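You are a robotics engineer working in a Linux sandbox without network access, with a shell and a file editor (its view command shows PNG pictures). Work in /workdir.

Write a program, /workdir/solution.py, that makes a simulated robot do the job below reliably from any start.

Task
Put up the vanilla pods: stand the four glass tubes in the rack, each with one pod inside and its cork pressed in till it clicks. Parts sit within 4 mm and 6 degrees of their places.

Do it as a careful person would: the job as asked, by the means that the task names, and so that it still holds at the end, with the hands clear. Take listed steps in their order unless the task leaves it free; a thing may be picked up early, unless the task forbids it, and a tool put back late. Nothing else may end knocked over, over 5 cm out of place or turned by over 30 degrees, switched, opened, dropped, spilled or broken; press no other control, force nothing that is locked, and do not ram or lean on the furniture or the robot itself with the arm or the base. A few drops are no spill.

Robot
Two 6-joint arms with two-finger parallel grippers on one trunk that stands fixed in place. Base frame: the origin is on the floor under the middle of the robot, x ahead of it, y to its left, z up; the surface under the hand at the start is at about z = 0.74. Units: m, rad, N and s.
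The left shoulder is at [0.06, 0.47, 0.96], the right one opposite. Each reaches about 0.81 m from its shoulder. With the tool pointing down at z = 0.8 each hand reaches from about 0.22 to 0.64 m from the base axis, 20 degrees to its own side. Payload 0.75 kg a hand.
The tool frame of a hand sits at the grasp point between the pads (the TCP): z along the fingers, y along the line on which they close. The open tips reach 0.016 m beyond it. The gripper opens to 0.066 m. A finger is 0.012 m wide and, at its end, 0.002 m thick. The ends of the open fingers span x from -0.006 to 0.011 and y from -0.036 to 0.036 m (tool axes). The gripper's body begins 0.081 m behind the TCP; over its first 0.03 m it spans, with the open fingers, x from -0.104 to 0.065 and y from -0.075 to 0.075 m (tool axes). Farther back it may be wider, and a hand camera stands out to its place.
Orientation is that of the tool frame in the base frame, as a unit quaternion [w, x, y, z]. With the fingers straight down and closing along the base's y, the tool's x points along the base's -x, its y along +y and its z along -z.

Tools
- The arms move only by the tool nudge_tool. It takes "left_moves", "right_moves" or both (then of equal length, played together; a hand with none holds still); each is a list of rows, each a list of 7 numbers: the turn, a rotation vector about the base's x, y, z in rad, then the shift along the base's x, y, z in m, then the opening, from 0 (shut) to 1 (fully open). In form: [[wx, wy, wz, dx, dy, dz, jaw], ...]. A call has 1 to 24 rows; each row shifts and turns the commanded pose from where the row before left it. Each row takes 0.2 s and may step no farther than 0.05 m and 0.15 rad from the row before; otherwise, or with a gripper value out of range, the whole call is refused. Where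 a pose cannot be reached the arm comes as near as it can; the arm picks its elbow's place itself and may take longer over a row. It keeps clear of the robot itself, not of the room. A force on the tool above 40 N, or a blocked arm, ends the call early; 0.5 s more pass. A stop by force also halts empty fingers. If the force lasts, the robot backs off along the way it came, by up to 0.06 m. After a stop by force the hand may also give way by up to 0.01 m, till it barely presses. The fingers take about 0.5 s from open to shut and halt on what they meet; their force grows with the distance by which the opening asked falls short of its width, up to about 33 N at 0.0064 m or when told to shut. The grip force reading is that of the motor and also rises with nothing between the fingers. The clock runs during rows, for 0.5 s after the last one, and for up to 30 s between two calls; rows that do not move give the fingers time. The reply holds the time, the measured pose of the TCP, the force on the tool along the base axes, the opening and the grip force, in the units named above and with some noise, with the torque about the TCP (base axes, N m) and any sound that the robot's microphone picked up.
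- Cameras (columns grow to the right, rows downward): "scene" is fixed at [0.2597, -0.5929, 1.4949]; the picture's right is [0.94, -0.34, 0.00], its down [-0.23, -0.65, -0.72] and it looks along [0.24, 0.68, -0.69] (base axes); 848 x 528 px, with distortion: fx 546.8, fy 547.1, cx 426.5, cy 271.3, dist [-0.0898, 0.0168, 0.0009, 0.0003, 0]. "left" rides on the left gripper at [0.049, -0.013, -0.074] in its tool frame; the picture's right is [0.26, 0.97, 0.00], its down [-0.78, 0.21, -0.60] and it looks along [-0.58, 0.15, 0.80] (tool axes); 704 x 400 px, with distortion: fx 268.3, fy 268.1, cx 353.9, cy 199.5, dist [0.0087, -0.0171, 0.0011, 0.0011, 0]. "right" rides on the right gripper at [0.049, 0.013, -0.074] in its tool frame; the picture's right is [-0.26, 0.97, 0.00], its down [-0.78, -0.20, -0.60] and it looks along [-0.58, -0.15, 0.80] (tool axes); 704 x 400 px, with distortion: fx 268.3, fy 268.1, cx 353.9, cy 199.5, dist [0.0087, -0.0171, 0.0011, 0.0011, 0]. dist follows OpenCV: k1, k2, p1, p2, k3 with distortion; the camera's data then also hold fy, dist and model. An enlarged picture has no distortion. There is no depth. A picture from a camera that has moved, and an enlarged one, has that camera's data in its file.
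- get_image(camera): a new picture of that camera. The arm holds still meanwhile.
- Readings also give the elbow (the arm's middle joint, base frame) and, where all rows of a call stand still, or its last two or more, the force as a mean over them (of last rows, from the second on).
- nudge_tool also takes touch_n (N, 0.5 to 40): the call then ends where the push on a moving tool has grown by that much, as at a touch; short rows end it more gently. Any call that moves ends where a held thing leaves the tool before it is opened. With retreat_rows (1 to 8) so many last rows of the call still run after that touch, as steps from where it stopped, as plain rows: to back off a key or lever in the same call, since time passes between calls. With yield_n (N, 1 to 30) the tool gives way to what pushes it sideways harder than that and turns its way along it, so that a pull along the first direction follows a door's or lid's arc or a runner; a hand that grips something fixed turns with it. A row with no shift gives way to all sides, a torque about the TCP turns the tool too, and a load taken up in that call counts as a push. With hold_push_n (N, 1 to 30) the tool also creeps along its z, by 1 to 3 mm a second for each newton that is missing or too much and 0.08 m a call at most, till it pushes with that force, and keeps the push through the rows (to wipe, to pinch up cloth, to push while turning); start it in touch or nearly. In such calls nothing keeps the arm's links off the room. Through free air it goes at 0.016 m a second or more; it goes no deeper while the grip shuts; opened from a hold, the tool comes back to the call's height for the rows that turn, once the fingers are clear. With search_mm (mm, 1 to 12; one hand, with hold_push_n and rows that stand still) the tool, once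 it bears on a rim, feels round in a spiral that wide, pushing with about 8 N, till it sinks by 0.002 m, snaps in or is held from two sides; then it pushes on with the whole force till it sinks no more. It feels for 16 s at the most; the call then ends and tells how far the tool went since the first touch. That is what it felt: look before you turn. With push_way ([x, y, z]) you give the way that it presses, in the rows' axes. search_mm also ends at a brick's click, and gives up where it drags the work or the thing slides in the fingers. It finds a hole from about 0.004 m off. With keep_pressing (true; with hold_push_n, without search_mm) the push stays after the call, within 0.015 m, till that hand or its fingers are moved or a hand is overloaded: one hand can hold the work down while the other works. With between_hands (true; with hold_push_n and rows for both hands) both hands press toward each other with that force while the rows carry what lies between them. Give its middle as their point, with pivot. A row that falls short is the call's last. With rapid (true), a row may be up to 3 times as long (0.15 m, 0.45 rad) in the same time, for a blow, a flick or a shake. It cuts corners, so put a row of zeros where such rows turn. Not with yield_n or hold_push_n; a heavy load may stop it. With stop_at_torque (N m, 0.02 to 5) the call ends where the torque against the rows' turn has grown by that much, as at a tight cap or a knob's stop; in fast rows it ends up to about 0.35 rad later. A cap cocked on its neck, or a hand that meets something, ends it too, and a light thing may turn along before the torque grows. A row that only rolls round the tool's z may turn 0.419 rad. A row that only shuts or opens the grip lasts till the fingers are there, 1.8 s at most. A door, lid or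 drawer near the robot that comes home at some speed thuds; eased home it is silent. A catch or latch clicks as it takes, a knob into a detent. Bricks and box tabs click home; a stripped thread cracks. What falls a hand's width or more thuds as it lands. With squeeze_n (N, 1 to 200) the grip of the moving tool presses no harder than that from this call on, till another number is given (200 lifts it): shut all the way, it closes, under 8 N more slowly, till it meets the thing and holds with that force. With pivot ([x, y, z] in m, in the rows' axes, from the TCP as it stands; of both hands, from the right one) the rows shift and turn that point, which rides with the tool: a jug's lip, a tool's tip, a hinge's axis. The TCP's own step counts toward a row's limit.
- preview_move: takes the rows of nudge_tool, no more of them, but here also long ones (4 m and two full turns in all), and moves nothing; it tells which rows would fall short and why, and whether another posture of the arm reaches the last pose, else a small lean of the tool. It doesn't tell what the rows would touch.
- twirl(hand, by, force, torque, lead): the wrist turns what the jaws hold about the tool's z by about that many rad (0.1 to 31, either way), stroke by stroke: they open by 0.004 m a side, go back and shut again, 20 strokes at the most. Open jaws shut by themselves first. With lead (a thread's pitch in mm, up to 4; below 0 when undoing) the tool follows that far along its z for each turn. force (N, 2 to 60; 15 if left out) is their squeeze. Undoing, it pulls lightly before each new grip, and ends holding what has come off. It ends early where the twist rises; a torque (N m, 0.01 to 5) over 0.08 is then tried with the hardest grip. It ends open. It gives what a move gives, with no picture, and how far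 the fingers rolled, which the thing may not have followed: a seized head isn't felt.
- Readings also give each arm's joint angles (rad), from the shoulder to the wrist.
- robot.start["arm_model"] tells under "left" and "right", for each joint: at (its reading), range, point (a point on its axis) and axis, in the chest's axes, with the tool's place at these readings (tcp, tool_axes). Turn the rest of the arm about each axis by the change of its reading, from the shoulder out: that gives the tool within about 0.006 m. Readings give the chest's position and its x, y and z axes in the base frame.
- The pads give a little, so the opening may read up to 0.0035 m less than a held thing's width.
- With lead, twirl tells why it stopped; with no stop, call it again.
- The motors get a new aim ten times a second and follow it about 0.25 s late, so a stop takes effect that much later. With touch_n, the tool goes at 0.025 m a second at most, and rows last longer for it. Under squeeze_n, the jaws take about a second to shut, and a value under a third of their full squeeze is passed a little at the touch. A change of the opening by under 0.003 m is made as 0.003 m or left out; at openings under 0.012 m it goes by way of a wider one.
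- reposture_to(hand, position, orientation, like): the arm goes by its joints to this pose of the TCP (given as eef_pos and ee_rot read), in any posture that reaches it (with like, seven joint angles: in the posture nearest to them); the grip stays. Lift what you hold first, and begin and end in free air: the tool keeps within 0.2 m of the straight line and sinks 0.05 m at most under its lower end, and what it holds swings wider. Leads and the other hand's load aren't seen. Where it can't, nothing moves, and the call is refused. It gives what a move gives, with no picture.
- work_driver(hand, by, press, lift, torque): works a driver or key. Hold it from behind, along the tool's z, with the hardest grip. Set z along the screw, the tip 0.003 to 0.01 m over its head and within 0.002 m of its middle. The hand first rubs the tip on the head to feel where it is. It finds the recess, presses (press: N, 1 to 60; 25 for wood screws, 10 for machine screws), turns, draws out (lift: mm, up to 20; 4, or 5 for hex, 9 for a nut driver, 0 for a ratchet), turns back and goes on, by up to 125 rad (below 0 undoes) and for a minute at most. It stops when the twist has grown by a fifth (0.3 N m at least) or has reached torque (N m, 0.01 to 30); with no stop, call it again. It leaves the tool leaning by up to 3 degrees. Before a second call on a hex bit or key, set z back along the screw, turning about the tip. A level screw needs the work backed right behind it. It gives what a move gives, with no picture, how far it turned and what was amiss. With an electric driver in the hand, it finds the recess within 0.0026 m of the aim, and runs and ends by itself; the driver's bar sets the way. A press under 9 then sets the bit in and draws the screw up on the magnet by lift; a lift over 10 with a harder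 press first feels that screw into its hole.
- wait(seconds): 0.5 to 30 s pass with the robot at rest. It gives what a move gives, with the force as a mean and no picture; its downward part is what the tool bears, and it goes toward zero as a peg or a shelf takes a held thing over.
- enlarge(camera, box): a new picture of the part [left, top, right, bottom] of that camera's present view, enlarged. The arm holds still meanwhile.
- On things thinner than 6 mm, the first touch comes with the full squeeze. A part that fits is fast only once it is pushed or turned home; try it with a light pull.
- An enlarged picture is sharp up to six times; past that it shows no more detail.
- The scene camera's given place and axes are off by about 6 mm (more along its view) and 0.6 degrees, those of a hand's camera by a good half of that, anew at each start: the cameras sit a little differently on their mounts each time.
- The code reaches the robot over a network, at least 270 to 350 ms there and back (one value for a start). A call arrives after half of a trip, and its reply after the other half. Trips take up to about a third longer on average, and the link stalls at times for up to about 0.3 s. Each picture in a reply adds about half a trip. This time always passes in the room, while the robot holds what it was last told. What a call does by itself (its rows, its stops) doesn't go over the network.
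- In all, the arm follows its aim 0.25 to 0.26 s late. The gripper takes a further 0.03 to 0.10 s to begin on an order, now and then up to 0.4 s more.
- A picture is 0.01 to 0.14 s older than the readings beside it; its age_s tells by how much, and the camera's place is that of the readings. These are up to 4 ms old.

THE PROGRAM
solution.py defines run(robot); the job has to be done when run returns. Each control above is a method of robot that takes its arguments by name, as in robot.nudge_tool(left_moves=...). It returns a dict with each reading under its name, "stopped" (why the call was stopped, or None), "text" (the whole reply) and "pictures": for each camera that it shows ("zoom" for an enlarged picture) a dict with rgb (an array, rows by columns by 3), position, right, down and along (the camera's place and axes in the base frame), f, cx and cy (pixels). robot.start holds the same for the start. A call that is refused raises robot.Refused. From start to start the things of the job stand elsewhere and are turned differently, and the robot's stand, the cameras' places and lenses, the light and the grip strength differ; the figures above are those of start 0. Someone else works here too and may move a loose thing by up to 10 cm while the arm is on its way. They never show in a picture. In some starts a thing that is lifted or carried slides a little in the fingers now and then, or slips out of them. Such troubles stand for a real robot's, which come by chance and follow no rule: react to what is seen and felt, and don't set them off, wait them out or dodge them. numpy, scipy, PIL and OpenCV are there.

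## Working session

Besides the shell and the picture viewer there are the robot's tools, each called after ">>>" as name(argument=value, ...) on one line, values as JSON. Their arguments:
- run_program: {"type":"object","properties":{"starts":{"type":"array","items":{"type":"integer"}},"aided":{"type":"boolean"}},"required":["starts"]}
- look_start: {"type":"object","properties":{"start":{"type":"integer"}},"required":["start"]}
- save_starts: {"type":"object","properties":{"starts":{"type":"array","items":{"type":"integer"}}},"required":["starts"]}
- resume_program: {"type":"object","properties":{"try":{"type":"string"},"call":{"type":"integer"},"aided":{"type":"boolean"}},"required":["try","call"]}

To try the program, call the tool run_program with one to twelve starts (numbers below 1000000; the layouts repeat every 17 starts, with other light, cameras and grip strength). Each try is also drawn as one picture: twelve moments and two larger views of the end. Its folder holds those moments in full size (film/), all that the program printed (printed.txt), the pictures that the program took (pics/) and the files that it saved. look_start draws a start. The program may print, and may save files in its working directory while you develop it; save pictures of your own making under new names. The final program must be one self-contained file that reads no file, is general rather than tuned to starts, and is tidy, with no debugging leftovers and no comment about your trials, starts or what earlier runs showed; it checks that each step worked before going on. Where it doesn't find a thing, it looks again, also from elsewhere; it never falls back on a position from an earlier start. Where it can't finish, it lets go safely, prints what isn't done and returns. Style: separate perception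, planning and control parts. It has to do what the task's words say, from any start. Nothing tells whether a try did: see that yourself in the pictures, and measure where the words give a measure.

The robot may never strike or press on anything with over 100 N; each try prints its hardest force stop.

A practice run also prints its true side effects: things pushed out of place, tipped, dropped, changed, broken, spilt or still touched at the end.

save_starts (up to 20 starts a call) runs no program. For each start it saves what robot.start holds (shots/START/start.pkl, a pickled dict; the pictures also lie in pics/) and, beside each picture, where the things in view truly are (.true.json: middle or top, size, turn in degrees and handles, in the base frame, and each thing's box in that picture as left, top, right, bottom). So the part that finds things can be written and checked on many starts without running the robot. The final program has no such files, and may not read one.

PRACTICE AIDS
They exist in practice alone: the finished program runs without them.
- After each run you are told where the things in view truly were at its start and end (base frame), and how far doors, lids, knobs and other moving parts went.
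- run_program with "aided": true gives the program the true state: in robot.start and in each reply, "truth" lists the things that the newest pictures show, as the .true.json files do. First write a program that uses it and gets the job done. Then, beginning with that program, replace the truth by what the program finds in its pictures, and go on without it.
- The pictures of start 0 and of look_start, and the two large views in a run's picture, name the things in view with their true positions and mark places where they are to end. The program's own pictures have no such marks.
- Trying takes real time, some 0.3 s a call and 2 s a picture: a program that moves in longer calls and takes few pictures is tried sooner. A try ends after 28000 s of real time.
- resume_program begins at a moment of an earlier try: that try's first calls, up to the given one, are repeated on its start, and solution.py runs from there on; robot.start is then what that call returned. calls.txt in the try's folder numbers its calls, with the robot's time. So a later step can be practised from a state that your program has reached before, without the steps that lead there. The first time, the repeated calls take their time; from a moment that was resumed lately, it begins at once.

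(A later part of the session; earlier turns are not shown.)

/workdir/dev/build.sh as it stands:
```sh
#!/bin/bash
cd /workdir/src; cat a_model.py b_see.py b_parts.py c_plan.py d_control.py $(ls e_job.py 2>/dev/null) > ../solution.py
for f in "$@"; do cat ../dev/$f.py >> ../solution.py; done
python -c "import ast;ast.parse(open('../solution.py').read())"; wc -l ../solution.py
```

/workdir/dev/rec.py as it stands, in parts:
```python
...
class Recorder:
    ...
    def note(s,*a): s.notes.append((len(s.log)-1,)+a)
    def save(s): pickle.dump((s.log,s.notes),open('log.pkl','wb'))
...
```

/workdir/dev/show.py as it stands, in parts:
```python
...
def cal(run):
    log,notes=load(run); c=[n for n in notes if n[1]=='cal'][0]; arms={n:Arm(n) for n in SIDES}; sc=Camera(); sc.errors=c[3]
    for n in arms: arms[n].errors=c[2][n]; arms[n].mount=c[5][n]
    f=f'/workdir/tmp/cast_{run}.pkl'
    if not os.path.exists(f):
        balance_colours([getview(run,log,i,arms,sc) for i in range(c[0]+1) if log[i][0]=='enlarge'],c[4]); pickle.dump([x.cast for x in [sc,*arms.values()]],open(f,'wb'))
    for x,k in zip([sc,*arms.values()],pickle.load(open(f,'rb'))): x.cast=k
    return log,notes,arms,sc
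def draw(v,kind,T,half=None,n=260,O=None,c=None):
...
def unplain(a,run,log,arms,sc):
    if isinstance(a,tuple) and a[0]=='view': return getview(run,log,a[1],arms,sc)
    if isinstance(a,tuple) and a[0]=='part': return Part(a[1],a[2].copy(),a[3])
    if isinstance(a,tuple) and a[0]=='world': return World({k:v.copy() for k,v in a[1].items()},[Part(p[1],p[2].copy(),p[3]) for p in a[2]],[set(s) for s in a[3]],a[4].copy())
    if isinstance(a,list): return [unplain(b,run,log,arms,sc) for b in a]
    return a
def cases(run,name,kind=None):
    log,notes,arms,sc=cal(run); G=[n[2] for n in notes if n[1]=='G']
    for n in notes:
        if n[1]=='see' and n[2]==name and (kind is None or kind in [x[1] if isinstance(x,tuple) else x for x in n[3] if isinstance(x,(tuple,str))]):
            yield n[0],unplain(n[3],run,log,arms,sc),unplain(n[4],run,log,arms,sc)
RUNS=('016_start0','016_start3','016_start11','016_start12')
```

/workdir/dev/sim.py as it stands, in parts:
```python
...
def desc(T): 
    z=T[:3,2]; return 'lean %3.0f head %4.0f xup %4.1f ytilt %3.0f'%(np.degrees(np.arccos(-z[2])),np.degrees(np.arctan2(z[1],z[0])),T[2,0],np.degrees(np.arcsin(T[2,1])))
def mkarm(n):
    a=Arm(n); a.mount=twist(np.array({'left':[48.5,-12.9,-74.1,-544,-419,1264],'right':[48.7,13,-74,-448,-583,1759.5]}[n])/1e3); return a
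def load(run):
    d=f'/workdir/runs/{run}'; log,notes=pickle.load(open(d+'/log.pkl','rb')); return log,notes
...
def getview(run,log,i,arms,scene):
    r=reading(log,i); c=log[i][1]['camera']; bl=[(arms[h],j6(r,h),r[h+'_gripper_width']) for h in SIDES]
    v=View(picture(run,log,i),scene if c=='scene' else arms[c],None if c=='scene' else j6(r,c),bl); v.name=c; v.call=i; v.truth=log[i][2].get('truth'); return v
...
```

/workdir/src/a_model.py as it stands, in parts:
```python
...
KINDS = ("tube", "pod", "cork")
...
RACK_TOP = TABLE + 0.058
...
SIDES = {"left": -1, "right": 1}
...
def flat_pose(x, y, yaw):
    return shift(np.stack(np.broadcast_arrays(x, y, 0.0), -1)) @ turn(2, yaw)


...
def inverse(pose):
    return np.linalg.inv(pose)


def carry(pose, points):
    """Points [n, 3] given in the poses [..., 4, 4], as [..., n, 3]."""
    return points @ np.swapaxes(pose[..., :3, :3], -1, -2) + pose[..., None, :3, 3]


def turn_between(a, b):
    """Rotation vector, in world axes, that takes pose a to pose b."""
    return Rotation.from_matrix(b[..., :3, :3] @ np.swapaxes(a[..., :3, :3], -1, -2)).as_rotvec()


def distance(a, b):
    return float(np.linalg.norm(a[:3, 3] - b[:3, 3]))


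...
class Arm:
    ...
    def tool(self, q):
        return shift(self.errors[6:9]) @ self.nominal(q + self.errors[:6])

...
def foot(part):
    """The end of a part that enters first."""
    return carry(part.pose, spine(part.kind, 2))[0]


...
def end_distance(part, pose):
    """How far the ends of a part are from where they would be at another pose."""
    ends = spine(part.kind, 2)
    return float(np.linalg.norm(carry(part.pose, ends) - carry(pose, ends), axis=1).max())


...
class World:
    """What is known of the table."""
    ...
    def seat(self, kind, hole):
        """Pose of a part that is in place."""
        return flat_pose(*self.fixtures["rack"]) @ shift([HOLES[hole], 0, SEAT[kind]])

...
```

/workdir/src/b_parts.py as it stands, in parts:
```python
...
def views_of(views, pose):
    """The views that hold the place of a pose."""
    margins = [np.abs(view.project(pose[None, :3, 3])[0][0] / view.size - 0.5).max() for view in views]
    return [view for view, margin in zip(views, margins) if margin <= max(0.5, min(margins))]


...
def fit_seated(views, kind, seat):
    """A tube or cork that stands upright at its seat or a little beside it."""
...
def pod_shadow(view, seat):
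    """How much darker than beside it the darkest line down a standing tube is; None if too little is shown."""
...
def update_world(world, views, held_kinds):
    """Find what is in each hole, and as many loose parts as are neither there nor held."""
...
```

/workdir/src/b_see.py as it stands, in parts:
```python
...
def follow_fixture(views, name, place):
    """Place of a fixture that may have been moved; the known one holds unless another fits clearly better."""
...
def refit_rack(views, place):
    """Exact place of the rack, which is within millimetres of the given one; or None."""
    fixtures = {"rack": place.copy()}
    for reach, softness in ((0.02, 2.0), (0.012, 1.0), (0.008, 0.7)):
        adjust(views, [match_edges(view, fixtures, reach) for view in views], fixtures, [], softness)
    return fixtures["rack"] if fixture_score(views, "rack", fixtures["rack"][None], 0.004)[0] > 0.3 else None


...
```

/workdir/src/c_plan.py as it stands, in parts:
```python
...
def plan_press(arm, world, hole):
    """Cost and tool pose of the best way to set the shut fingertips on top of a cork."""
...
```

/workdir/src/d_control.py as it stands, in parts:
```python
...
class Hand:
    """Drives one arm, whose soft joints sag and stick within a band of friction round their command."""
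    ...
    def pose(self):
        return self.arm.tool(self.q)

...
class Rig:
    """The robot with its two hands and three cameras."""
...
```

```bash
cd /workdir/dev; cat > spy.py <<'E'


# ---- dev: notes on every perception call and job step
import copy
KN={'glass tube':'tube','whole vanilla pod':'pod','cork':'cork'}
G=np.eye(4); SPY=open('spy.txt','w')
def say(*a): print(len(REC.log)-1,*a,file=SPY,flush=True)
def mm(v): return '['+' '.join('%.1f'%x for x in np.asarray(v)*1e3)+']'
_look=Rig.look
def look(self,name,points=None):
    v=_look(self,name,points)
    if v is not None: v.truth=self.readings.get('truth'); v.call=len(REC.log)-1; v.name=name
    return v
Rig.look=look
def t_all(views):
    out=[]
    for v in views[::-1]:
        for t in v.truth or []:
            if not any(o['name']==t['name'] and np.linalg.norm(np.subtract(o['centre'],t['centre']))<.004 for o in out): out.append(t)
    return out
def t_near(views,name,pos):
    T=[(carry(G,np.array([t['centre']]))[0],t) for t in t_all(views) if KN.get(t['name'],t['name'])==name]
    return min(T,key=lambda e:np.linalg.norm(e[0]-pos)) if T else (None,None)
def err(views,kind,pose):
    c,t=t_near(views,kind,pose[:3,3]); tilt='%.0f'%np.degrees(np.arccos(np.clip(pose[2,2],-1,1)))
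    return 'at'+mm(pose[:3,3])+' tilt '+tilt if c is None else 'err'+mm(pose[:3,3]-c)+' tilt %s/%s'%(tilt,t['tilt'])
def plain(a):
    if isinstance(a,View): return ('view',a.call,a.pose.copy())
    if isinstance(a,Part): return ('part',a.kind,a.pose.copy(),a.score)
    if isinstance(a,World): return ('world',copy.deepcopy(a.fixtures),[plain(p) for p in a.loose],copy.deepcopy(a.filled),copy.deepcopy(a.misses))
    if isinstance(a,Hand): return a.name
    if isinstance(a,(list,tuple)): return [plain(b) for b in a]
    if callable(a): return None
    return copy.deepcopy(a)
def spied(name,tell):
    f=globals()[name]
    def g(*a,**k):
        before=plain(a); r=f(*a,**k); REC.note('see',name,before,plain(r),plain(a)); tell(r,before,*a); return r
    globals()[name]=g
def t_cal(r,b,views,fixtures):
    global G
    T={t['name']:t for t in t_all(views)}; names={'rack':'tube rack','tube board':'tube board','pod board':'pod board'}
    if all(n in T for n in names.values()):
        A=np.array([T[names[n]]['centre'][:2] for n in fixtures]); B=np.array([fixtures[n][:2] for n in fixtures]); a=A-A.mean(0); b=B-B.mean(0)
        yaw=np.arctan2((a[:,0]*b[:,1]-a[:,1]*b[:,0]).sum(),(a*b).sum()); G=flat_pose(*B.mean(0),yaw)@flat_pose(*-A.mean(0),0)
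    REC.note('G',G); say('  calibrate',r,mm(G[:2,3]))
spied('calibrate',t_cal)
def t_world(r,b,w,views,held):
    c,t=t_near(views,'tube rack',np.zeros(3)); rk=w.fixtures['rack']
    say('  world rack',rk.round(3),'' if c is None else mm(rk[:2]-c[:2]),'|'.join(''.join(s[0] if s!='click' else '!' for s in STAGES if s in f) for f in w.filled))
    for k in KINDS:
        if any(p.kind==k for p in w.loose): say('   ',k,'; '.join('%.2f %s'%(p.score,err(views,k,p.pose)) for p in w.loose if p.kind==k))
spied('update_world',t_world)
def t_cont(r,b,views,w,h):
    if not(r or w.filled[h]): return
    vs=views_of(views,w.seat('tube',h)); t,c=(fit_seated(vs,k,w.seat(k,h)) for k in('tube','cork'))
    say('    hole',h,'tube %.2f cork %.2f'%(t.score,c.score),'shadow',['%s %.2f'%(v.name[0],s) for v in vs for s in [pod_shadow(v,t.pose)] if s is not None])
spied('find_contents',t_cont)
spied('follow_fixture',lambda r,b,v,n,p: r is p or say('  moved',n,(r-p).round(3)))
spied('refit_rack',lambda r,b,v,p: say('  rack',None if r is None else mm(r-p)))
spied('refit_loose',lambda r,b,v,p,f: say('  near',p.kind,None if r is None else '%.2f moved %.1f %s'%(r.score,1e3*end_distance(p,r.pose),err(v,p.kind,r.pose))))
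def t_reg(r,b,v,at):
    c=at[:3,3] if at.ndim==2 else np.r_[at[:2],RACK_TOP]; w=c-v.pose[:3,3]
    say('   reg',v.name,r,mm(carry(v.pose@inverse(b[0][2]),c[None])[0]-c),'head %.0f'%np.degrees(np.arctan2(w[1],w[0])))
spied('register_on_rack',t_reg); spied('register_on_tube',t_reg)
def t_held(r,b,views,held,tool):
    if r is None: return say('  held None')
    W=tool@r.pose; rel=''
    if held.kind!='tube':
        c,t=t_near(views,'tube',W[:3,3])
        if c is not None: s=min((JOB.world.seat('tube',h) for h in range(4)),key=lambda s:distance(s,W))[:3,3]; rel='tube off '+mm(s-c)
    say('  held %s %.2f foot moved'%(held.kind,r.score),mm(carry(tool,(foot(r)-foot(held))[None])[0]-tool[:3,3]),err(views,held.kind,W),rel)
spied('refit_held',t_held)
def stepped(name,f):
    def g(self,*a,**k):
        global JOB
        JOB=self; args=[x.name if isinstance(x,Hand) else x for x in a if isinstance(x,(Hand,int,str))]
        REC.note('job',name,args,time.process_time())
        if name in('choose','draw_rack','survey','lay_down','put_in','press'): REC.note('state',name,plain(self.world),[plain(h.held) for h in self.hands],[h.q for h in self.hands])
        if name not in('lower','let_go','choose'): say(name,*args,'t=%.0f cpu=%.0f'%(self.rig.readings['t'],time.process_time()))
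        try: r=f(self,*a,**k)
        except Setback as s:
            if not hasattr(s,'told'): s.told=say('SETBACK in',name,s)
            REC.save(); raise
        if name=='calibrate': REC.note('cal',{h.name:h.arm.errors.copy() for h in self.hands},self.rig.scene.errors.copy(),copy.deepcopy(self.world.fixtures),{h.name:h.arm.mount for h in self.hands},[x.cast for x in [self.rig.scene]+[h.arm for h in self.hands]])
        if name=='lower': say('  lower',r,mm((a[0].pose-a[1])[:3,3]))
        if name=='choose': say('  chose',r[0].name,mm(r[1].pose[:3,3]),r[3].__name__,'lean %.0f angle %.0f'%tuple(np.degrees(np.arccos([-r[2][2,2],-r[2][:3,2]@r[1].pose[:3,2]]))))
        if name=='fetch': say('  width',*['%.1f'%(1e3*h.opening) for h in self.hands if h.held])
        if name in('survey','put_in'): REC.save()
        return r
    return g
for _n in ('calibrate','survey','search','draw_rack','choose','fetch','lay_down','lower','press','put_in','wind_up'): setattr(Job,_n,stepped(_n,getattr(Job,_n)))
_settle=Hand.settle
def settle(self,pose,point=np.zeros(3),tolerance=.001):
    n=len(REC.log); e0=(carry(self.pose,point[None])-carry(pose,point[None]))[0]; _settle(self,pose,point,tolerance)
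    REC.note('settle',len(REC.log)-n,tolerance,e0,(carry(self.pose,point[None])-carry(pose,point[None]))[0],turn_between(pose,self.pose))
Hand.settle=settle
_call=Rig.call
def call(self,tool,**k):
    r=_call(self,tool,**k)
    for l in r['text'].splitlines():
        if l.startswith(('heard','stopped')): say('   ',l[:100],np.round(r.get('left_ft_force',0)),np.round(r.get('right_ft_force',0)))
    return r
Rig.call=call
E
python - <<'E'
s=open('show.py').read()
i=s.index("    f=f'/workdir/tmp/cast"); j=s.index("    return log,notes,arms,sc")
s=s[:i]+"    for x,k in zip([sc,*arms.values()],c[6] if len(c)>6 else pickle.load(open(f'/workdir/tmp/cast_{run}.pkl','rb'))): x.cast=k\n"+s[j:]
s=s.replace("if isinstance(a,tuple) and a[0]=='view': return getview(run,log,a[1],arms,sc)","""if isinstance(a,tuple) and a[0]=='view':
        v=getview(run,log,a[1],arms,sc)
        if len(a)>2: v.pose=a[2].copy()
        return v""").replace("[set(s) for s in a[3]],a[4].copy())","[set(s) for s in a[3]],list(a[4]) if isinstance(a[4],list) else [])")
s=s.replace("c=[n for n in notes if n[1]=='cal'][0]","c=[n for n in notes if n[1]=='cal'][-1]")
s=s.replace("def cases(run,name,kind=None):","def cases(run,name,kind=None,calls=None):").replace("if n[1]=='see' and n[2]==name and","if n[1]=='see' and n[2]==name and (calls is None or n[0] in calls) and")
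open('show.py','w').write(s)
E
cat > t40.py <<'E'
from show import *
# offline smoke test of the new survey and planners
for run in RUNS[1:]:
    call,a,w=list(cases(run,'find_world'))[-1]; views=a[0]; t=time.time()
    old=World({k:v.copy() for k,v in w.fixtures.items()},[],[set(f) for f in w.filled])
    print(run,[ (follow_fixture(views,n,p+[.05,-.03,.1])-p).round(4) for n,p in old.fixtures.items()],refit_rack(views,old.fixtures['rack']+[.003,-.002,.02])-old.fixtures['rack'],'%.1f'%(time.time()-t))
    print([[None if s is None else round(s,2) for s in (pod_shadow(v,w.seat('tube',h)) for v in views_of(views,w.seat('tube',h)))] for h in range(4)])
    update_world(old,views,[]); print(old.filled,[(p.kind,round(p.score,2)) for p in old.loose],len(w.loose),'%.1f'%(time.time()-t))
arms={n:mkarm(n) for n in SIDES}; rnd=np.random.default_rng(0)
for h in range(4):
    for n,arm in arms.items():
        t=time.time(); c,T=plan_press(arm,World(w.fixtures,[],[set(KINDS)]*4),h); print(h,n,'%.2f'%c,desc(T),'%.1f'%(time.time()-t))
E
python t40.py
```

```text
016_start3 [array([0.0034, 0.0001, 0.0018]), array([-0.0022, -0.0017, -0.0047]), array([ 0.0006, -0.0002, -0.0054])] [0.0005 0.0016 0.0132] 2.6
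[[-0.0, -0.0], [-0.0, -0.0], [-0.0, -0.0], [-0.0, -0.0]]
[set(), set(), set(), set()] [('tube', 0.54), ('tube', 0.51), ('tube', 0.49), ('tube', 0.48), ('pod', 0.77), ('pod', 0.73), ('pod', 0.72), ('pod', 0.7), ('cork', 0.6), ('cork', 0.56), ('cork', 0.55), ('cork', 0.54)] 12 35.0
016_start11 [array([-0.0019, -0.0024,  0.0132]), array([-0.0015, -0.0011, -0.0069]), array([-0.0025,  0.0009, -0.0038])] [ 0.0002  0.0017 -0.0048] 3.1
[[None, None, None], [None, None, None], [None, None, None], [None, None, None]]
[{'tube', 'pod'}, {'tube', 'pod'}, {'tube', 'pod'}, {'tube', 'cork', 'pod'}] [('cork', 0.58), ('cork', 0.57), ('cork', 0.44)] 3 29.7
016_start12 [array([ 0.001 , -0.0038,  0.0157]), array([-0.0007,  0.    ,  0.0025]), array([-0.001 , -0.0013, -0.014 ])] [ 0.0014  0.0003 -0.0242] 2.2
[[None, None, None], [None, None, None], [None, None, None, None], [None, None, None]]
[{'tube', 'pod'}, {'tube', 'pod'}, {'tube', 'cork', 'pod'}, {'tube', 'cork', 'pod'}] [('cork', 0.59), ('cork', 0.59)] 2 27.9
0 left 0.05 lean   0 head   -2 xup  0.0 ytilt   0 0.6
0 right 0.52 lean  20 head   58 xup -0.0 ytilt  20 0.2
1 left 0.14 lean  10 head  -62 xup -0.0 ytilt  10 0.4
1 right 0.54 lean  20 head   58 xup -0.0 ytilt  20 0.1
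2 left 0.39 lean  10 head  -47 xup  0.1 ytilt  -9 0.1
2 right 0.62 lean  20 head   58 xup  0.0 ytilt -20 0.1
3 left 0.84 lean  20 head  -47 xup  0.0 ytilt -20 0.1
3 right 1.13 lean  30 head   43 xup -0.0 ytilt  30 0.1
```

```bash
cd /workdir/dev; ./build.sh spy rec
```

```text
2219 ../solution.py
```

>>> run_program(starts=[0,9,12], aided=true)

```text
start 0: the program ran to its end; ended at 3078 s after 914 calls; force stops 0; side effects: podrack pod is still touched; picture: runs/017_start0/film.png
truly, at the start (base frame, m): tube rack middle [0.553, 0.194, 0.769], turned 176.0 degrees; glass tube middle [0.566, 0.492, 0.767], turned 95.0 degrees; glass tube middle [0.571, 0.436, 0.767], turned 95.0 degrees; glass tube middle [0.577, 0.373, 0.767], turned 95.0 degrees; glass tube middle [0.582, 0.313, 0.767], turned 95.0 degrees; whole vanilla pod middle [0.61, -0.067, 0.764], turned 90.0 degrees; whole vanilla pod middle [0.61, -0.119, 0.764], turned 90.0 degrees; whole vanilla pod middle [0.611, -0.171, 0.764], turned 90.0 degrees; whole vanilla pod middle [0.611, -0.223, 0.764], turned 90.0 degrees; cork middle [0.461, -0.048, 0.762], turned 89.0 degrees; cork middle [0.562, -0.309, 0.753], turned 109.0 degrees; cork middle [0.486, -0.097, 0.762], turned 75.0 degrees; cork middle [0.486, -0.225, 0.763], turned -90.0 degrees
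truly, at the end (base frame, m): tube rack middle [0.398, 0.053, 0.769], turned 173.0 degrees; glass tube middle [0.474, 0.043, 0.84], turned 5.0 degrees; glass tube middle [0.423, 0.05, 0.84], turned -17.0 degrees; glass tube middle [0.372, 0.056, 0.84], turned -6.0 degrees; glass tube middle [0.32, 0.063, 0.84], turned -5.0 degrees; whole vanilla pod middle [0.61, -0.067, 0.764], turned 90.0 degrees; whole vanilla pod middle [0.127, -0.676, 1.049], turned -72.0 degrees; whole vanilla pod middle [0.419, 0.052, 0.83], turned 145.0 degrees; whole vanilla pod middle [0.471, 0.045, 0.83], turned 132.0 degrees; cork middle [0.461, -0.048, 0.762], turned 89.0 degrees; cork middle [0.562, -0.309, 0.753], turned 109.0 degrees; cork middle [0.486, -0.097, 0.762], turned 75.0 degrees; cork middle [0.486, -0.225, 0.763], turned -90.0 degrees; tube board middle [0.574, 0.404, 0.751], turned -85.0 degrees
Setback: the place is not seen where it was.
Setback: the place is not seen where it was.
Setback: the place is not seen where it was.
Setback: the place is not seen where it was.
Setback: there is no place to lay the pod down.
Setback: there is no place to lay the pod down.
Setback: there is no place to lay the pod down.
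Setback: there is no place to lay the pod down.
Setback: there is no place to lay the pod down.
Setback: there is no place to lay the pod down.
Setback: there is no place to lay the pod down.
Setback: there is no place to lay the pod down.
Setback: there is no place to lay the pod down.
Setback: there is no place to lay the pod down.
Setback: there is no place to lay the pod down.
Setback: there is no place to lay the pod down.
Setback: there is no place to lay the pod down.
Setback: there is no place to lay the pod down.
Setback: there is no place to lay the pod down.
Setback: there is no place to lay the pod down.
Setback: there is no place to lay the pod down.
Setback: there is no place to lay the pod down.
Setback: there is no place to lay the pod down.
Setback: there is no place to lay the pod down.
Setback: there is no place to lay the pod down.
Setback: there is no place to lay the pod down.
Setback: there is no place to lay the pod down.
Setback: there is no place to lay the pod down.
Setback: there is no place to lay the pod down.
Setback: there is no place to lay the pod down.
Setback: there is no place to lay the pod down.
Setback: there is no place to lay the pod down.
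Not done: pod at hole 2.
Not done: pod at hole 1.
Not done: cork at hole 4.
Not done: cork at hole 3.
Not done: cork at hole 2.
Not done: cork at hole 1.
Not done: click at hole 4.
Not done: click at hole 3.
Not done: click at hole 2.
Not done: click at hole 1.

start 9: the program ran to its end; ended at 3045 s after 939 calls; force stops 0; side effects: podrack pod is still touched; picture: runs/017_start9/film.png
truly, at the start (base frame, m): tube rack middle [0.606, 0.114, 0.769], turned 94.0 degrees; glass tube middle [0.573, 0.492, 0.767], turned 84.0 degrees; glass tube middle [0.567, 0.436, 0.767], turned 84.0 degrees; glass tube middle [0.56, 0.372, 0.767], turned 84.0 degrees; glass tube middle [0.553, 0.313, 0.767], turned 84.0 degrees; whole vanilla pod middle [0.603, -0.071, 0.764], turned 90.0 degrees; whole vanilla pod middle [0.603, -0.123, 0.764], turned 90.0 degrees; whole vanilla pod middle [0.603, -0.175, 0.764], turned 90.0 degrees; whole vanilla pod middle [0.603, -0.227, 0.764], turned 90.0 degrees; cork middle [0.478, -0.072, 0.763], turned -90.0 degrees; cork middle [0.478, -0.124, 0.763], turned -90.0 degrees; cork middle [0.478, -0.176, 0.763], turned -90.0 degrees; cork middle [0.463, -0.249, 0.762], turned -4.0 degrees; pod board middle [0.568, -0.15, 0.753], turned -90.0 degrees; tube board middle [0.563, 0.404, 0.751], turned -96.0 degrees
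truly, at the end (base frame, m): tube rack middle [0.387, 0.049, 0.769], turned 173.0 degrees; glass tube middle [0.361, 0.051, 0.84], turned -7.0 degrees; glass tube middle [0.464, 0.04, 0.84], turned -2.0 degrees; glass tube middle [0.413, 0.046, 0.84], turned 1.0 degrees; glass tube middle [0.309, 0.057, 0.84], turned -13.0 degrees; whole vanilla pod middle [0.203, -0.607, 1.028], turned -114.0 degrees; whole vanilla pod middle [0.357, 0.051, 0.83], turned 176.0 degrees; whole vanilla pod middle [0.41, 0.048, 0.83], turned 146.0 degrees; whole vanilla pod middle [0.461, 0.042, 0.83], turned 155.0 degrees; cork middle [0.478, -0.072, 0.763], turned -90.0 degrees; cork middle [0.478, -0.124, 0.763], turned -90.0 degrees; cork middle [0.478, -0.176, 0.763], turned -90.0 degrees; cork middle [0.463, -0.249, 0.762], turned -4.0 degrees; tube board middle [0.563, 0.401, 0.751], turned -96.0 degrees
Setback: the place is not seen where it was.
Setback: the place is not seen where it was.
Setback: the place is not seen where it was.
Setback: the place is not seen where it was.
Setback: there is no place to lay the pod down.
Setback: there is no place to lay the pod down.
Setback: there is no place to lay the pod down.
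Setback: there is no place to lay the pod down.
Setback: there is no place to lay the pod down.
Setback: there is no place to lay the pod down.
Setback: there is no place to lay the pod down.
Setback: there is no place to lay the pod down.
Setback: there is no place to lay the pod down.
Setback: there is no place to lay the pod down.
Setback: there is no place to lay the pod down.
Setback: there is no place to lay the pod down.
Setback: there is no place to lay the pod down.
Setback: there is no place to lay the pod down.
Setback: there is no place to lay the pod down.
Setback: there is no place to lay the pod down.
Setback: there is no place to lay the pod down.
Setback: there is no place to lay the pod down.
Setback: there is no place to lay the pod down.
Setback: there is no place to lay the pod down.
Setback: there is no place to lay the pod down.
Setback: there is no place to lay the pod down.
Setback: there is no place to lay the pod down.
Setback: there is no place to lay the pod down.
Setback: there is no place to lay the pod down.
Setback: there is no place to lay the pod down.
Setback: there is no place to lay the pod down.
Setback: there is no place to lay the pod down.
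Not done: pod at hole 1.
Not done: cork at hole 4.
Not done: cork at hole 3.
Not done: cork at hole 2.
Not done: cork at hole 1.
Not done: click at hole 4.
Not done: click at hole 3.
Not done: click at hole 2.
Not done: click at hole 1.

start 12: the program ran to its end; ended at 2356 s after 784 calls; force stops 0; side effects: none; picture: runs/017_start12/film.png
truly, at the start (base frame, m): tube rack middle [0.529, 0.074, 0.769], turned -98.0 degrees; glass tube middle [0.59, 0.443, 0.767], turned 91.0 degrees; glass tube middle [0.591, 0.387, 0.767], turned 91.0 degrees; glass tube middle [0.593, 0.323, 0.767], turned 91.0 degrees; glass tube middle [0.594, 0.263, 0.767], turned 91.0 degrees; whole vanilla pod middle [0.608, -0.12, 0.764], turned 85.0 degrees; whole vanilla pod middle [0.603, -0.172, 0.764], turned 85.0 degrees; whole vanilla pod middle [0.599, -0.224, 0.764], turned 85.0 degrees; whole vanilla pod middle [0.594, -0.275, 0.764], turned 85.0 degrees; cork middle [0.507, -0.097, 0.762], turned -11.0 degrees; cork middle [0.476, -0.19, 0.762], turned 112.0 degrees; cork middle [0.614, -0.024, 0.753], turned 78.0 degrees; cork middle [0.431, -0.08, 0.754], turned 77.0 degrees; pod board middle [0.566, -0.195, 0.753], turned -95.0 degrees
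truly, at the end (base frame, m): tube rack middle [0.39, 0.029, 0.769], turned -18.0 degrees; glass tube middle [0.464, 0.005, 0.84], turned 12.0 degrees; glass tube middle [0.414, 0.021, 0.84], turned -12.0 degrees; glass tube middle [0.365, 0.037, 0.84], turned -5.0 degrees; glass tube middle [0.316, 0.053, 0.84], turned -10.0 degrees; whole vanilla pod middle [0.312, 0.055, 0.83], turned 146.0 degrees; whole vanilla pod middle [0.362, 0.035, 0.83], turned 174.0 degrees; whole vanilla pod middle [0.41, 0.02, 0.83], turned 165.0 degrees; whole vanilla pod middle [0.46, 0.006, 0.83], turned 171.0 degrees; cork middle [0.414, 0.021, 0.924], turned 11.0 degrees; cork middle [0.464, 0.005, 0.924], turned 57.0 degrees; cork middle [0.614, -0.024, 0.753], turned 78.0 degrees; cork middle [0.365, 0.037, 0.924], turned -83.0 degrees
Setback: the cork is not where it was seen.
Setback: no cork is within reach.
Setback: no cork is within reach.
Setback: no cork is within reach.
Setback: no cork is within reach.
Setback: no cork is within reach.
Setback: no cork is within reach.
Setback: no cork is within reach.
Setback: no cork is within reach.
Setback: no cork is within reach.
Not done: cork at hole 4.
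Not done: click at hole 4.
```

```bash
cd /workdir/runs; cut -c1-210 017_start0/spy.txt | head -190
```

```text
0 calibrate t=0 cpu=1
60   calibrate True [0.1 -0.2]
60 survey t=162 cpu=12
63   rack [0.2 0.0 3.1]
69   world rack [ 0.553  0.193 -0.067] [0.2 -0.3] |||
69     tube 0.51 err[-0.3 0.2 0.0] tilt 90/90; 0.49 err[-0.3 0.4 0.0] tilt 90/90; 0.47 err[-0.5 -0.0 -0.0] tilt 90/90; 0.45 err[-0.2 0.4 -0.1] tilt 90/90
69     pod 0.83 err[-0.8 -0.8 0.5] tilt 89/90; 0.78 err[-1.0 -1.0 0.6] tilt 89/90; 0.77 err[-0.5 -1.0 0.4] tilt 89/90; 0.76 err[-0.7 -1.4 0.6] tilt 90/90
69     cork 0.65 err[-0.4 2.2 -1.4] tilt 1/0; 0.54 err[2.4 7.3 -9.0] tilt 1/0; 0.52 err[2.8 7.4 -9.0] tilt 2/3; 0.46 err[-0.7 0.5 0.7] tilt 179/180
69 draw_rack t=171 cpu=57
73   rack [-0.1 0.1 -3.5]
98 survey t=271 cpu=58
102   moved rack [-0.005  0.003  0.021]
103   rack [0.7 0.5 16.6]
109   world rack [ 0.397  0.053 -0.127] [-0.8 0.0] |||
109     tube 0.51 err[-0.2 0.3 -0.0] tilt 90/90; 0.48 err[-0.3 0.4 -0.0] tilt 90/90; 0.46 err[-0.5 -0.2 0.0] tilt 90/90; 0.43 err[-0.2 0.3 -0.0] tilt 90/90
109     pod 0.83 err[-0.7 -0.7 0.4] tilt 89/90; 0.77 err[-1.4 -0.9 0.5] tilt 89/90; 0.77 err[-0.5 -1.1 0.4] tilt 89/90; 0.76 err[-0.6 -1.3 0.5] tilt 90/90
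109     cork 0.65 err[-0.3 2.3 -1.5] tilt 1/0; 0.55 err[2.5 7.5 -9.0] tilt 1/0; 0.53 err[2.8 7.4 -9.0] tilt 2/3; 0.46 err[-0.7 0.6 0.3] tilt 179/180
109 fetch tube 3 t=283 cpu=101
109   chose left [566.0 491.9 767.0] plan_transfer lean 0 angle 90
112   near tube 0.55 moved 0.7 err[-0.0 -0.0 0.1] tilt 90/90
116   width 21.1
116 put_in left 3 t=339 cpu=108
133    reg scene True [0.2 0.9 -1.0] head 78
133    reg right True [0.9 -1.0 1.3] head 134
133    reg right True [1.3 0.1 0.6] head 56
133   held tube 0.38 foot moved [0.6 1.7 1.7] err[-0.6 0.0 -1.2] tilt 1/1 
140   lower True [-0.5 0.6 -0.2]
145 fetch tube 2 t=409 cpu=113
145   chose left [570.9 436.1 767.0] plan_transfer lean 2 angle 90
149   near tube 0.51 moved 1.0 err[-0.1 -0.3 0.2] tilt 90/90
154   width 22.4
154 put_in left 2 t=438 cpu=120
168    reg scene True [0.1 0.7 -0.7] head 78
168    reg right True [1.6 0.4 0.8] head 55
168    reg right True [1.5 -0.8 1.4] head 142
168   held tube 0.38 foot moved [0.7 -1.5 2.6] err[-0.0 -0.6 -1.3] tilt 0/1 
179   lower True [0.6 0.4 1.3]
184 fetch tube 1 t=506 cpu=124
184   chose left [576.7 372.5 767.0] plan_transfer lean 2 angle 90
188   near tube 0.52 moved 0.6 err[-0.4 -0.5 0.3] tilt 90/90
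193   width 22.6
193 put_in left 1 t=535 cpu=131
205    reg scene True [0.2 -0.0 0.1] head 78
205    reg right True [1.3 -0.9 2.3] head 113
205    reg right True [1.4 0.4 1.1] head 26
205   held tube 0.38 foot moved [-0.8 -0.7 2.9] err[-0.6 -0.5 -0.9] tilt 0/0 
212   lower True [-0.0 -0.0 -0.6]
217 fetch tube 0 t=593 cpu=136
217   chose left [582.0 312.9 767.0] plan_transfer lean 1 angle 90
221   near tube 0.53 moved 0.9 err[-0.3 -0.5 0.4] tilt 90/90
230   width 22.6
230 put_in left 0 t=629 cpu=142
242    reg scene True [0.3 1.3 -1.1] head 78
242    reg right True [1.6 -0.6 1.1] head 9
242    reg right True [0.4 -0.6 1.3] head 81
242   held tube 0.29 foot moved [-1.2 -2.8 2.0] err[-0.6 -0.5 -1.1] tilt 0/0 
246   lower True [0.5 0.6 -0.3]
251 survey t=679 cpu=149
257   rack [0.0 -0.4 1.5]
271     hole 0 tube 0.42 cork 0.00 shadow ['s 0.04', 's 0.03', 'l 0.02', 'l 0.04']
271     hole 1 tube 0.41 cork 0.01 shadow ['s 0.01', 's 0.01', 's 0.01', 'l -0.01', 'l 0.07']
271     hole 2 tube 0.40 cork 0.02 shadow ['s 0.02', 's 0.01', 's 0.00', 'l 0.04', 'l 0.05']
271     hole 3 tube 0.42 cork 0.00 shadow ['s 0.02', 's 0.02', 's 0.02', 'l 0.06', 'l 0.04']
271   world rack [ 0.397  0.052 -0.125] [-0.8 -0.4] t|t|t|t
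271     pod 0.77 err[-0.6 -1.1 0.4] tilt 89/90; 0.76 err[-0.7 -1.2 0.4] tilt 90/90; 0.75 err[-1.3 -0.5 0.1] tilt 90/90; 0.75 err[-1.3 -0.7 0.1] tilt 89/90
271     cork 0.60 err[-0.3 1.7 -0.8] tilt 2/0; 0.56 err[2.5 7.5 -9.0] tilt 1/0; 0.52 err[-0.4 0.8 0.4] tilt 3/3; 0.40 err[-0.5 0.9 -0.2] tilt 179/180
271 fetch pod 3 t=730 cpu=205
271   chose right [609.8 -223.9 764.1] plan_transfer lean 11 angle 100
276   near pod 0.78 moved 0.7 err[-1.0 -0.8 0.3] tilt 90/90
287   width 5.6
287 put_in right 3 t=800 cpu=210
303    reg scene False [0.0 -0.0 0.0] head 71
303    reg left True [1.6 -0.3 0.5] head -47
303    reg left True [1.0 -1.1 -1.0] head -120
303   held pod 0.40 foot moved [3.6 -3.2 1.1] err[1.0 -1.1 -1.1] tilt 0/0 tube off [0.6 -0.1 0.0]
309   lower True [0.4 -1.8 -0.2]
310     heard: thud [ 0. -0.  1.] [-1. -1.  1.]
312 fetch pod 2 t=865 cpu=214
312   chose right [609.8 -172.1 764.1] plan_transfer lean 21 angle 110
317   near pod 0.81 moved 0.6 err[-1.4 -1.0 0.5] tilt 89/90
329   width 6.2
329 put_in right 2 t=910 cpu=220
346    reg scene False [0.0 -0.0 0.0] head 75
346    reg left True [1.1 -0.3 0.4] head -134
346    reg left True [1.0 -0.4 0.4] head -62
346   held pod 0.59 foot moved [2.9 -0.0 0.6] err[1.0 -1.3 -1.2] tilt 1/1 tube off [0.0 -0.6 0.0]
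355   lower True [-1.9 -0.6 -1.0]
356     heard: thud [ 1. -1. -1.] [-3. -2.  1.]
358 fetch pod 1 t=981 cpu=225
358   chose right [609.5 -120.4 764.4] plan_transfer lean 25 angle 110
363   near pod 0.82 moved 0.5 err[-0.5 -1.1 0.5] tilt 89/90
367   width 5.0
367 put_in right 1 t=1012 cpu=231
379    reg scene False [0.0 -0.0 0.0] head 80
379    reg left False [0.6 -0.3 0.6] head -46
379    reg left True [0.7 -0.8 -0.1] head -122
379 SETBACK in put_in the place is not seen where it was
379 survey t=1045 cpu=235
384   rack [-0.0 -0.1 0.1]
396     hole 0 tube 0.42 cork 0.00 shadow ['s 0.04', 's 0.04', 'l 0.04', 'l 0.04']
396     hole 1 tube 0.40 cork 0.00 shadow ['s 0.01', 's 0.02', 's 0.01', 'l 0.01', 'l -0.03']
396     hole 2 tube 0.38 cork 0.02 shadow ['s 0.51', 's 0.51', 's 0.51', 'l 0.24', 'l 0.36']
396     hole 3 tube 0.39 cork 0.00 shadow ['s 0.49', 's 0.50', 's 0.49', 'l 0.46', 'l 0.11']
396   world rack [ 0.397  0.052 -0.125] [-0.8 -0.4] t|t|tp|tp
396     pod 0.70 err[-0.1 -0.2 -1.0] tilt 90/90
396     cork 0.56 err[-0.2 2.0 -1.3] tilt 1/0; 0.55 err[-0.0 0.8 -0.1] tilt 1/0; 0.52 err[-0.1 1.3 -0.2] tilt 3/3; 0.46 err[-0.7 0.7 0.4] tilt 179/180
396 put_in right 1 t=1090 cpu=283
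407    reg scene False [0.0 -0.0 0.0] head 80
407    reg left True [-0.0 -1.4 0.3] head -134
407    reg left False [0.3 -0.3 0.9] head -47
407 SETBACK in put_in the place is not seen where it was
407 survey t=1152 cpu=287
413   rack [-0.0 0.0 -0.5]
427     hole 0 tube 0.41 cork 0.01 shadow ['s 0.04', 's 0.04', 'l 0.02', 'l -0.04']
427     hole 1 tube 0.41 cork 0.01 shadow ['s 0.01', 's 0.02', 's 0.01', 'l -0.01', 'l 0.07']
427     hole 2 tube 0.41 cork 0.02 shadow ['s 0.51', 's 0.51', 's 0.51', 'l 0.43', 'l 0.45']
427     hole 3 tube 0.41 cork 0.00 shadow ['s 0.48', 's 0.50', 's 0.49', 'l 0.42', 'l 0.39']
427   world rack [ 0.397  0.052 -0.126] [-0.8 -0.4] t|t|tp|tp
427     pod 0.77 err[-0.1 -1.3 0.5] tilt 90/90
427     cork 0.58 err[-0.5 1.9 -0.9] tilt 1/0; 0.55 err[-0.0 1.1 -0.4] tilt 1/0; 0.50 err[-0.2 1.1 0.0] tilt 3/3; 0.41 err[-0.6 0.7 0.2] tilt 179/180
427 put_in right 1 t=1202 cpu=339
435    reg scene False [0.0 -0.0 0.0] head 80
435    reg left True [0.5 -1.4 -0.5] head -122
435    reg left False [0.5 -0.2 0.9] head -48
435 SETBACK in put_in the place is not seen where it was
435 survey t=1256 cpu=343
441   rack [0.0 -0.0 0.6]
455     hole 0 tube 0.41 cork 0.01 shadow ['s 0.04', 's 0.04', 'l 0.02', 'l 0.01']
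455     hole 1 tube 0.42 cork 0.01 shadow ['s 0.02', 's 0.02', 's 0.02', 'l -0.00', 'l 0.07']
455     hole 2 tube 0.39 cork 0.02 shadow ['s 0.51', 's 0.51', 's 0.51', 'l 0.47', 'l 0.46']
455     hole 3 tube 0.41 cork 0.00 shadow ['s 0.49', 's 0.49', 's 0.48', 'l 0.46', 'l 0.38']
455   world rack [ 0.397  0.052 -0.125] [-0.8 -0.4] t|t|tp|tp
455     pod 0.78 err[-0.1 -1.6 0.9] tilt 89/90
455     cork 0.58 err[-0.6 1.9 -0.9] tilt 1/0; 0.55 err[-0.1 0.9 -0.3] tilt 1/0; 0.50 err[-0.2 1.1 -0.0] tilt 3/3; 0.40 err[-0.6 0.8 -0.0] tilt 179/180
455 put_in right 1 t=1306 cpu=399
465    reg scene False [0.0 -0.0 0.0] head 80
465    reg left True [0.5 -1.1 -0.1] head -122
465    reg left False [0.3 0.1 0.9] head -47
465 SETBACK in put_in the place is not seen where it was
465 survey t=1364 cpu=404
471   rack [0.0 0.0 -0.6]
485     hole 0 tube 0.42 cork 0.01 shadow ['s 0.04', 's 0.04', 'l 0.02', 'l -0.04']
485     hole 1 tube 0.43 cork 0.01 shadow ['s 0.02', 's 0.02', 's 0.01', 'l -0.00', 'l 0.08']
485     hole 2 tube 0.40 cork 0.02 shadow ['s 0.52', 's 0.52', 's 0.51', 'l 0.44', 'l 0.45']
485     hole 3 tube 0.40 cork 0.00 shadow ['s 0.49', 's 0.49', 's 0.50', 'l 0.46', 'l 0.38']
485   world rack [ 0.397  0.052 -0.126] [-0.7 -0.4] t|t|tp|tp
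485     pod 0.77 err[0.1 -1.2 0.4] tilt 89/90
485     cork 0.58 err[-0.5 2.0 -1.0] tilt 1/0; 0.56 err[0.1 1.6 -1.1] tilt 1/0; 0.50 err[-0.2 1.1 -0.0] tilt 3/3; 0.39 err[-0.6 0.8 0.0] tilt 179/180
485 lay_down right 1 t=1415 cpu=455
485 SETBACK in lay_down there is no place to lay the pod down
485 survey t=1415 cpu=459
487   rack [0.0 -0.0 0.2]
500     hole 0 tube 0.41 cork 0.00 shadow ['s 0.04', 's 0.03', 'l 0.02', 'l 0.02']
500     hole 1 tube 0.44 cork 0.01 shadow ['s 0.01', 's 0.02', 's 0.01', 'l -0.00', 'l 0.07']
500     hole 2 tube 0.41 cork 0.02 shadow ['s 0.50', 's 0.51', 's 0.52', 'l 0.42', 'l 0.46']
500     hole 3 tube 0.41 cork 0.00 shadow ['s 0.48', 's 0.49', 's 0.49', 'l 0.44', 'l 0.37']
500   world rack [ 0.397  0.052 -0.126] [-0.7 -0.4] t|t|tp|tp
500     pod 0.77 err[0.0 -1.4 0.6] tilt 89/90
500     cork 0.56 err[0.0 1.0 -0.4] tilt 1/0; 0.54 err[-0.5 1.6 -0.5] tilt 2/0; 0.52 err[-0.4 0.7 0.6] tilt 4/3; 0.40 err[-0.7 0.7 0.2] tilt 179/180
500 lay_down right 1 t=1474 cpu=510
500 SETBACK in lay_down there is no place to lay the pod down
500 survey t=1474 cpu=512
502   rack [-0.0 -0.0 0.3]
516     hole 0 tube 0.42 cork 0.00 shadow ['s 0.04', 's 0.04', 'l 0.05', 'l 0.05']
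516     hole 1 tube 0.41 cork 0.00 shadow ['s 0.01', 's 0.02', 's 0.01', 'l 0.03', 'l -0.01']
516     hole 2 tube 0.37 cork 0.02 shadow ['s 0.52', 's 0.51', 's 0.51', 'l 0.29', 'l 0.42']
516     hole 3 tube 0.39 cork 0.00 shadow ['s 0.49', 's 0.50', 's 0.49', 'l 0.49', 'l 0.10']
516   world rack [ 0.397  0.052 -0.125] [-0.8 -0.4] t|t|tp|tp
516     pod 0.72 err[-0.3 -0.7 -0.5] tilt 90/90
516     cork 0.57 err[-0.3 1.7 -0.8] tilt 1/0; 0.56 err[-0.1 1.1 -0.4] tilt 1/0; 0.54 err[2.7 7.3 -9.0] tilt 2/3; 0.45 err[-0.7 0.6 0.4] tilt 179/180
516 lay_down right 1 t=1541 cpu=560
516 SETBACK in lay_down there is no place to lay the pod down
516 survey t=1541 cpu=563
518   rack [-0.0 -0.0 -0.4]
531     hole 0 tube 0.41 cork 0.00 shadow ['s 0.04', 's 0.04', 'l 0.02', 'l 0.01']
531     hole 1 tube 0.42 cork 0.01 shadow ['s 0.01', 's 0.02', 's 0.01', 'l 0.01', 'l 0.08']
531     hole 2 tube 0.41 cork 0.02 shadow ['s 0.51', 's 0.52', 's 0.51', 'l 0.45', 'l 0.45']
531     hole 3 tube 0.41 cork 0.00 shadow ['s 0.48', 's 0.49', 's 0.48', 'l 0.42', 'l 0.37']
531   world rack [ 0.397  0.052 -0.126] [-0.8 -0.4] t|t|tp|tp
531     pod 0.77 err[0.2 -1.1 0.2] tilt 89/90
531     cork 0.56 err[-0.1 1.0 -0.4] tilt 1/0; 0.50 err[-0.2 1.2 -0.1] tilt 3/3; 0.50 err[-0.6 1.9 -1.0] tilt 1/0; 0.40 err[-0.6 0.9 -0.1] tilt 179/180
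531 lay_down right 1 t=1601 cpu=617
531 SETBACK in lay_down there is no place to lay the pod down
531 survey t=1601 cpu=620
533   rack [0.0 0.0 0.5]
547     hole 0 tube 0.41 cork 0.00 shadow ['s 0.04', 's 0.03', 'l 0.01', 'l 0.02']
547     hole 1 tube 0.43 cork 0.01 shadow ['s 0.01', 's 0.02', 's 0.01', 'l -0.01', 'l 0.07']
547     hole 2 tube 0.40 cork 0.02 shadow ['s 0.52', 's 0.51', 's 0.51', 'l 0.44', 'l 0.45']
547     hole 3 tube 0.41 cork 0.00 shadow ['s 0.49', 's 0.49', 's 0.49', 'l 0.43', 'l 0.37']
547   world rack [ 0.397  0.052 -0.125] [-0.8 -0.4] t|t|tp|tp
```

```bash
cd /workdir/runs; cat > ../dev/brief.sh <<'E'
#!/bin/bash
# brief.sh RUN [from] [to]
awk -v a=${2:-0} -v b=${3:-99999} '$1>=a && $1<=b' /workdir/runs/$1/spy.txt | grep -v -E '^[0-9]+ +(hole|tube 0|pod 0|rack|heard: thud|width)' | sed -e 's/ cpu=[0-9]*//' -e 's/  */ /g' | cut -c1-170
E
chmod +x ../dev/brief.sh; ../dev/brief.sh 017_start12 0 620 | grep -v -E 'reg .* True|near (tube|pod)|put_in|fetch'; echo; ../dev/brief.sh 017_start9 0 470 | grep -E 'False|held|SETBACK|lower|stopped'
```

```text
0 calibrate t=0
58 calibrate True [-1.0 -2.6]
58 survey t=150
68 world rack [0.528 0.07 1.431] [-0.2 -0.1] |||
68 cork 0.67 err[-0.2 -0.4 -0.2] tilt 3/3; 0.64 err[-0.6 0.3 -0.5] tilt 2/3; 0.61 err[0.2 0.8 0.6] tilt 179/180; 0.28 err[-12.8 -71.8 2.9] tilt 161/3
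68 draw_rack t=160
94 survey t=249
97 moved rack [-0.002 -0.004 -0.044]
104 world rack [0.389 0.027 2.826] [-0.3 1.2] |||
104 cork 0.67 err[-0.6 0.4 0.1] tilt 3/3; 0.65 err[-0.1 -0.5 -0.2] tilt 2/3; 0.60 err[0.3 0.8 0.5] tilt 179/180; 0.30 err[-12.7 -71.8 2.9] tilt 161/3
104 chose left [589.6 440.3 767.0] plan_transfer lean 4 angle 90
125 held tube 0.27 foot moved [0.6 0.4 -0.7] err[-0.9 1.1 -0.9] tilt 1/1 
129 lower True [-0.1 -0.4 0.4]
134 chose left [590.8 384.1 767.0] plan_transfer lean 4 angle 90
157 held tube 0.26 foot moved [1.0 1.7 -0.7] err[-0.4 0.9 -1.9] tilt 0/1 
168 lower True [0.5 0.6 -0.6]
173 chose left [592.0 319.8 766.9] plan_transfer lean 5 angle 95
198 held tube 0.23 foot moved [1.9 2.1 0.9] err[-0.3 1.3 -0.9] tilt 1/0 
203 lower True [1.4 0.1 -1.0]
208 chose left [593.3 259.8 767.1] plan_transfer lean 4 angle 90
231 reg scene False [0.3 0.1 -0.1] head -59
231 held tube 0.29 foot moved [0.8 1.1 1.9] err[-0.3 1.3 -0.2] tilt 1/1 
235 lower True [-0.0 0.7 0.7]
240 survey t=629
259 world rack [0.389 0.027 2.825] [-0.5 1.4] t|t|t|t
259 cork 0.66 err[-0.6 0.4 -0.1] tilt 3/3; 0.65 err[-0.0 -0.5 -0.2] tilt 3/3; 0.51 err[0.6 0.6 -0.7] tilt 179/180; 0.24 err[-8.9 -68.6 -0.7] tilt 4/3
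259 chose right [591.0 -279.5 764.3] plan_transfer lean 11 angle 100
283 held pod 0.50 foot moved [-0.3 1.2 -0.5] err[-0.2 1.5 -2.0] tilt 1/1 tube off [-0.3 1.3 0.0]
292 lower True [-0.9 -0.0 0.4]
295 chose right [596.4 -227.9 764.5] plan_transfer lean 16 angle 105
323 held pod 0.63 foot moved [0.8 -0.2 -2.0] err[0.9 1.0 -0.9] tilt 1/1 tube off [0.2 1.4 0.0]
327 lower True [0.5 0.4 -0.4]
330 chose right [602.7 -177.7 759.9] plan_transfer lean 21 angle 110
357 held pod 0.41 foot moved [-0.1 0.7 -0.9] err[0.0 1.8 -1.3] tilt 1/1 tube off [-0.2 1.5 0.0]
363 lower True [0.8 0.3 -0.4]
366 chose right [607.6 -125.4 760.6] plan_transfer lean 23 angle 110
394 held pod 0.44 foot moved [0.7 -0.7 -0.5] err[0.2 0.3 -1.6] tilt 2/2 tube off [-0.6 1.6 0.0]
401 lower True [0.1 -0.2 -1.2]
404 survey t=1090
423 world rack [0.389 0.027 2.825] [-0.4 1.4] tp|tp|tp|tp
423 cork 0.65 err[-0.0 0.5 -0.2] tilt 2/3; 0.61 err[-0.1 -0.8 -2.8] tilt 3/4; 0.52 err[0.6 0.7 -0.5] tilt 179/180; 0.30 err[-12.9 -72.0 3.0] tilt 161/4
423 chose right [474.5 -194.3 759.2] plan_transfer lean 29 angle 32
426 near cork 0.60 moved 3.6 err[-0.6 0.4 0.5] tilt 3/4
446 held cork 0.40 foot moved [-1.7 1.6 1.7] err[-0.6 2.0 0.1] tilt 2/5 tube off [-0.3 1.2 0.0]
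450 lower True [2.1 0.4 1.6]
455 chose right [505.8 -101.1 761.8] plan_transfer lean 22 angle 24
458 near cork 0.49 moved 0.6 err[-0.2 0.8 0.1] tilt 3/3
473 reg scene False [-1.4 3.7 -0.5] head -55
473 held cork 0.41 foot moved [0.5 1.7 -0.4] err[1.7 1.4 -0.6] tilt 1/1 tube off [0.3 1.3 0.0]
475 lower True [1.8 0.3 3.2]
480 chose right [461.8 -265.5 765.0] plan_transfer lean 57 angle 104
483 near cork None
483 survey t=1312
502 world rack [0.389 0.027 2.824] [-0.5 1.4] tpc|tpc|tp|tp
502 cork 0.50 err[0.6 0.6 -0.7] tilt 179/180; 0.26 err[42.0 -79.3 10.3] tilt 165/90
502 SETBACK in choose no cork is within reach
502 survey t=1366
519 world rack [0.389 0.027 2.824] [-0.5 1.4] tpc|tpc|tp|tp
519 cork 0.56 err[0.6 0.5 -0.6] tilt 179/180; 0.30 err[-3.5 1.1 0.5] tilt 20/90
519 search cork t=1430
526 chose right [429.7 -83.0 754.5] plan_transfer lean 43 angle 48
530 near cork 0.49 moved 0.8 err[-0.4 0.3 0.0] tilt 89/90
546 held cork 0.51 foot moved [-2.7 0.6 -2.4] err[-1.8 1.2 -1.1] tilt 1/1 tube off [-0.2 1.4 0.0]
550 lower True [0.1 0.6 1.7]
555 SETBACK in choose no cork is within reach
555 survey t=1570
574 world rack [0.389 0.027 2.824] [-0.5 1.4] tpc|tpc|tpc|tp
574 cork 0.51 err[0.6 0.6 -0.6] tilt 180/180
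574 SETBACK in choose no cork is within reach
574 survey t=1617
591 world rack [0.389 0.027 2.825] [-0.5 1.3] tpc|tpc|tpc|tp
591 cork 0.54 err[0.4 0.6 0.1] tilt 179/180
591 search cork t=1678
598 SETBACK in choose no cork is within reach
598 survey t=1726
613 world rack [0.389 0.027 2.824] [-0.5 1.4] tpc|tpc|tpc|tp
613 cork 0.54 err[0.6 0.7 -0.6] tilt 180/180
613 search cork t=1771
620 SETBACK in choose no cork is within reach
620 survey t=1819

131 held tube 0.36 foot moved [-0.2 3.0 0.4] err[-1.3 3.1 -1.8] tilt 1/1 
136 lower True [0.0 -0.3 2.8]
163 held tube 0.40 foot moved [1.0 -1.4 -0.1] err[-0.7 0.8 -1.4] tilt 1/1 
167 lower True [0.7 -0.9 1.9]
194 held tube 0.38 foot moved [-0.7 2.8 -0.1] err[-0.1 1.9 -1.0] tilt 1/0 
199 lower True [-0.2 0.2 -0.4]
231 held tube 0.44 foot moved [0.3 1.8 2.5] err[0.6 2.0 0.4] tilt 0/1 
238 lower True [1.1 0.3 1.3]
284 reg scene False [0.0 0.0 0.0] head 66
284 held pod 0.58 foot moved [0.9 -1.7 -0.2] err[0.1 -0.7 -1.8] tilt 2/1 tube off [0.2 0.4 0.0]
294 lower True [0.6 -1.3 -0.7]
320 reg scene False [-0.0 0.0 0.0] head 72
320 held pod 0.58 foot moved [0.3 1.4 0.9] err[-0.6 0.7 -0.4] tilt 1/2 tube off [-0.4 0.3 0.0]
331 lower True [-0.1 -0.2 1.3]
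360 reg scene False [-0.2 0.1 0.1] head 78
360 held pod 0.67 foot moved [1.3 -1.6 0.8] err[-0.6 0.4 -2.0] tilt 1/2 tube off [-0.1 1.3 0.0]
364 lower True [-0.2 -1.5 0.7]
396 reg scene False [0.0 0.0 0.0] head 83
396 reg left False [0.5 1.2 -0.0] head -15
396 SETBACK in put_in the place is not seen where it was
427 reg scene False [0.0 0.0 0.0] head 83
427 reg left False [1.5 0.0 0.3] head -31
427 SETBACK in put_in the place is not seen where it was
463 reg scene False [0.0 0.0 0.0] head 83
463 reg left False [0.9 1.0 0.0] head -15
463 SETBACK in put_in the place is not seen where it was
```

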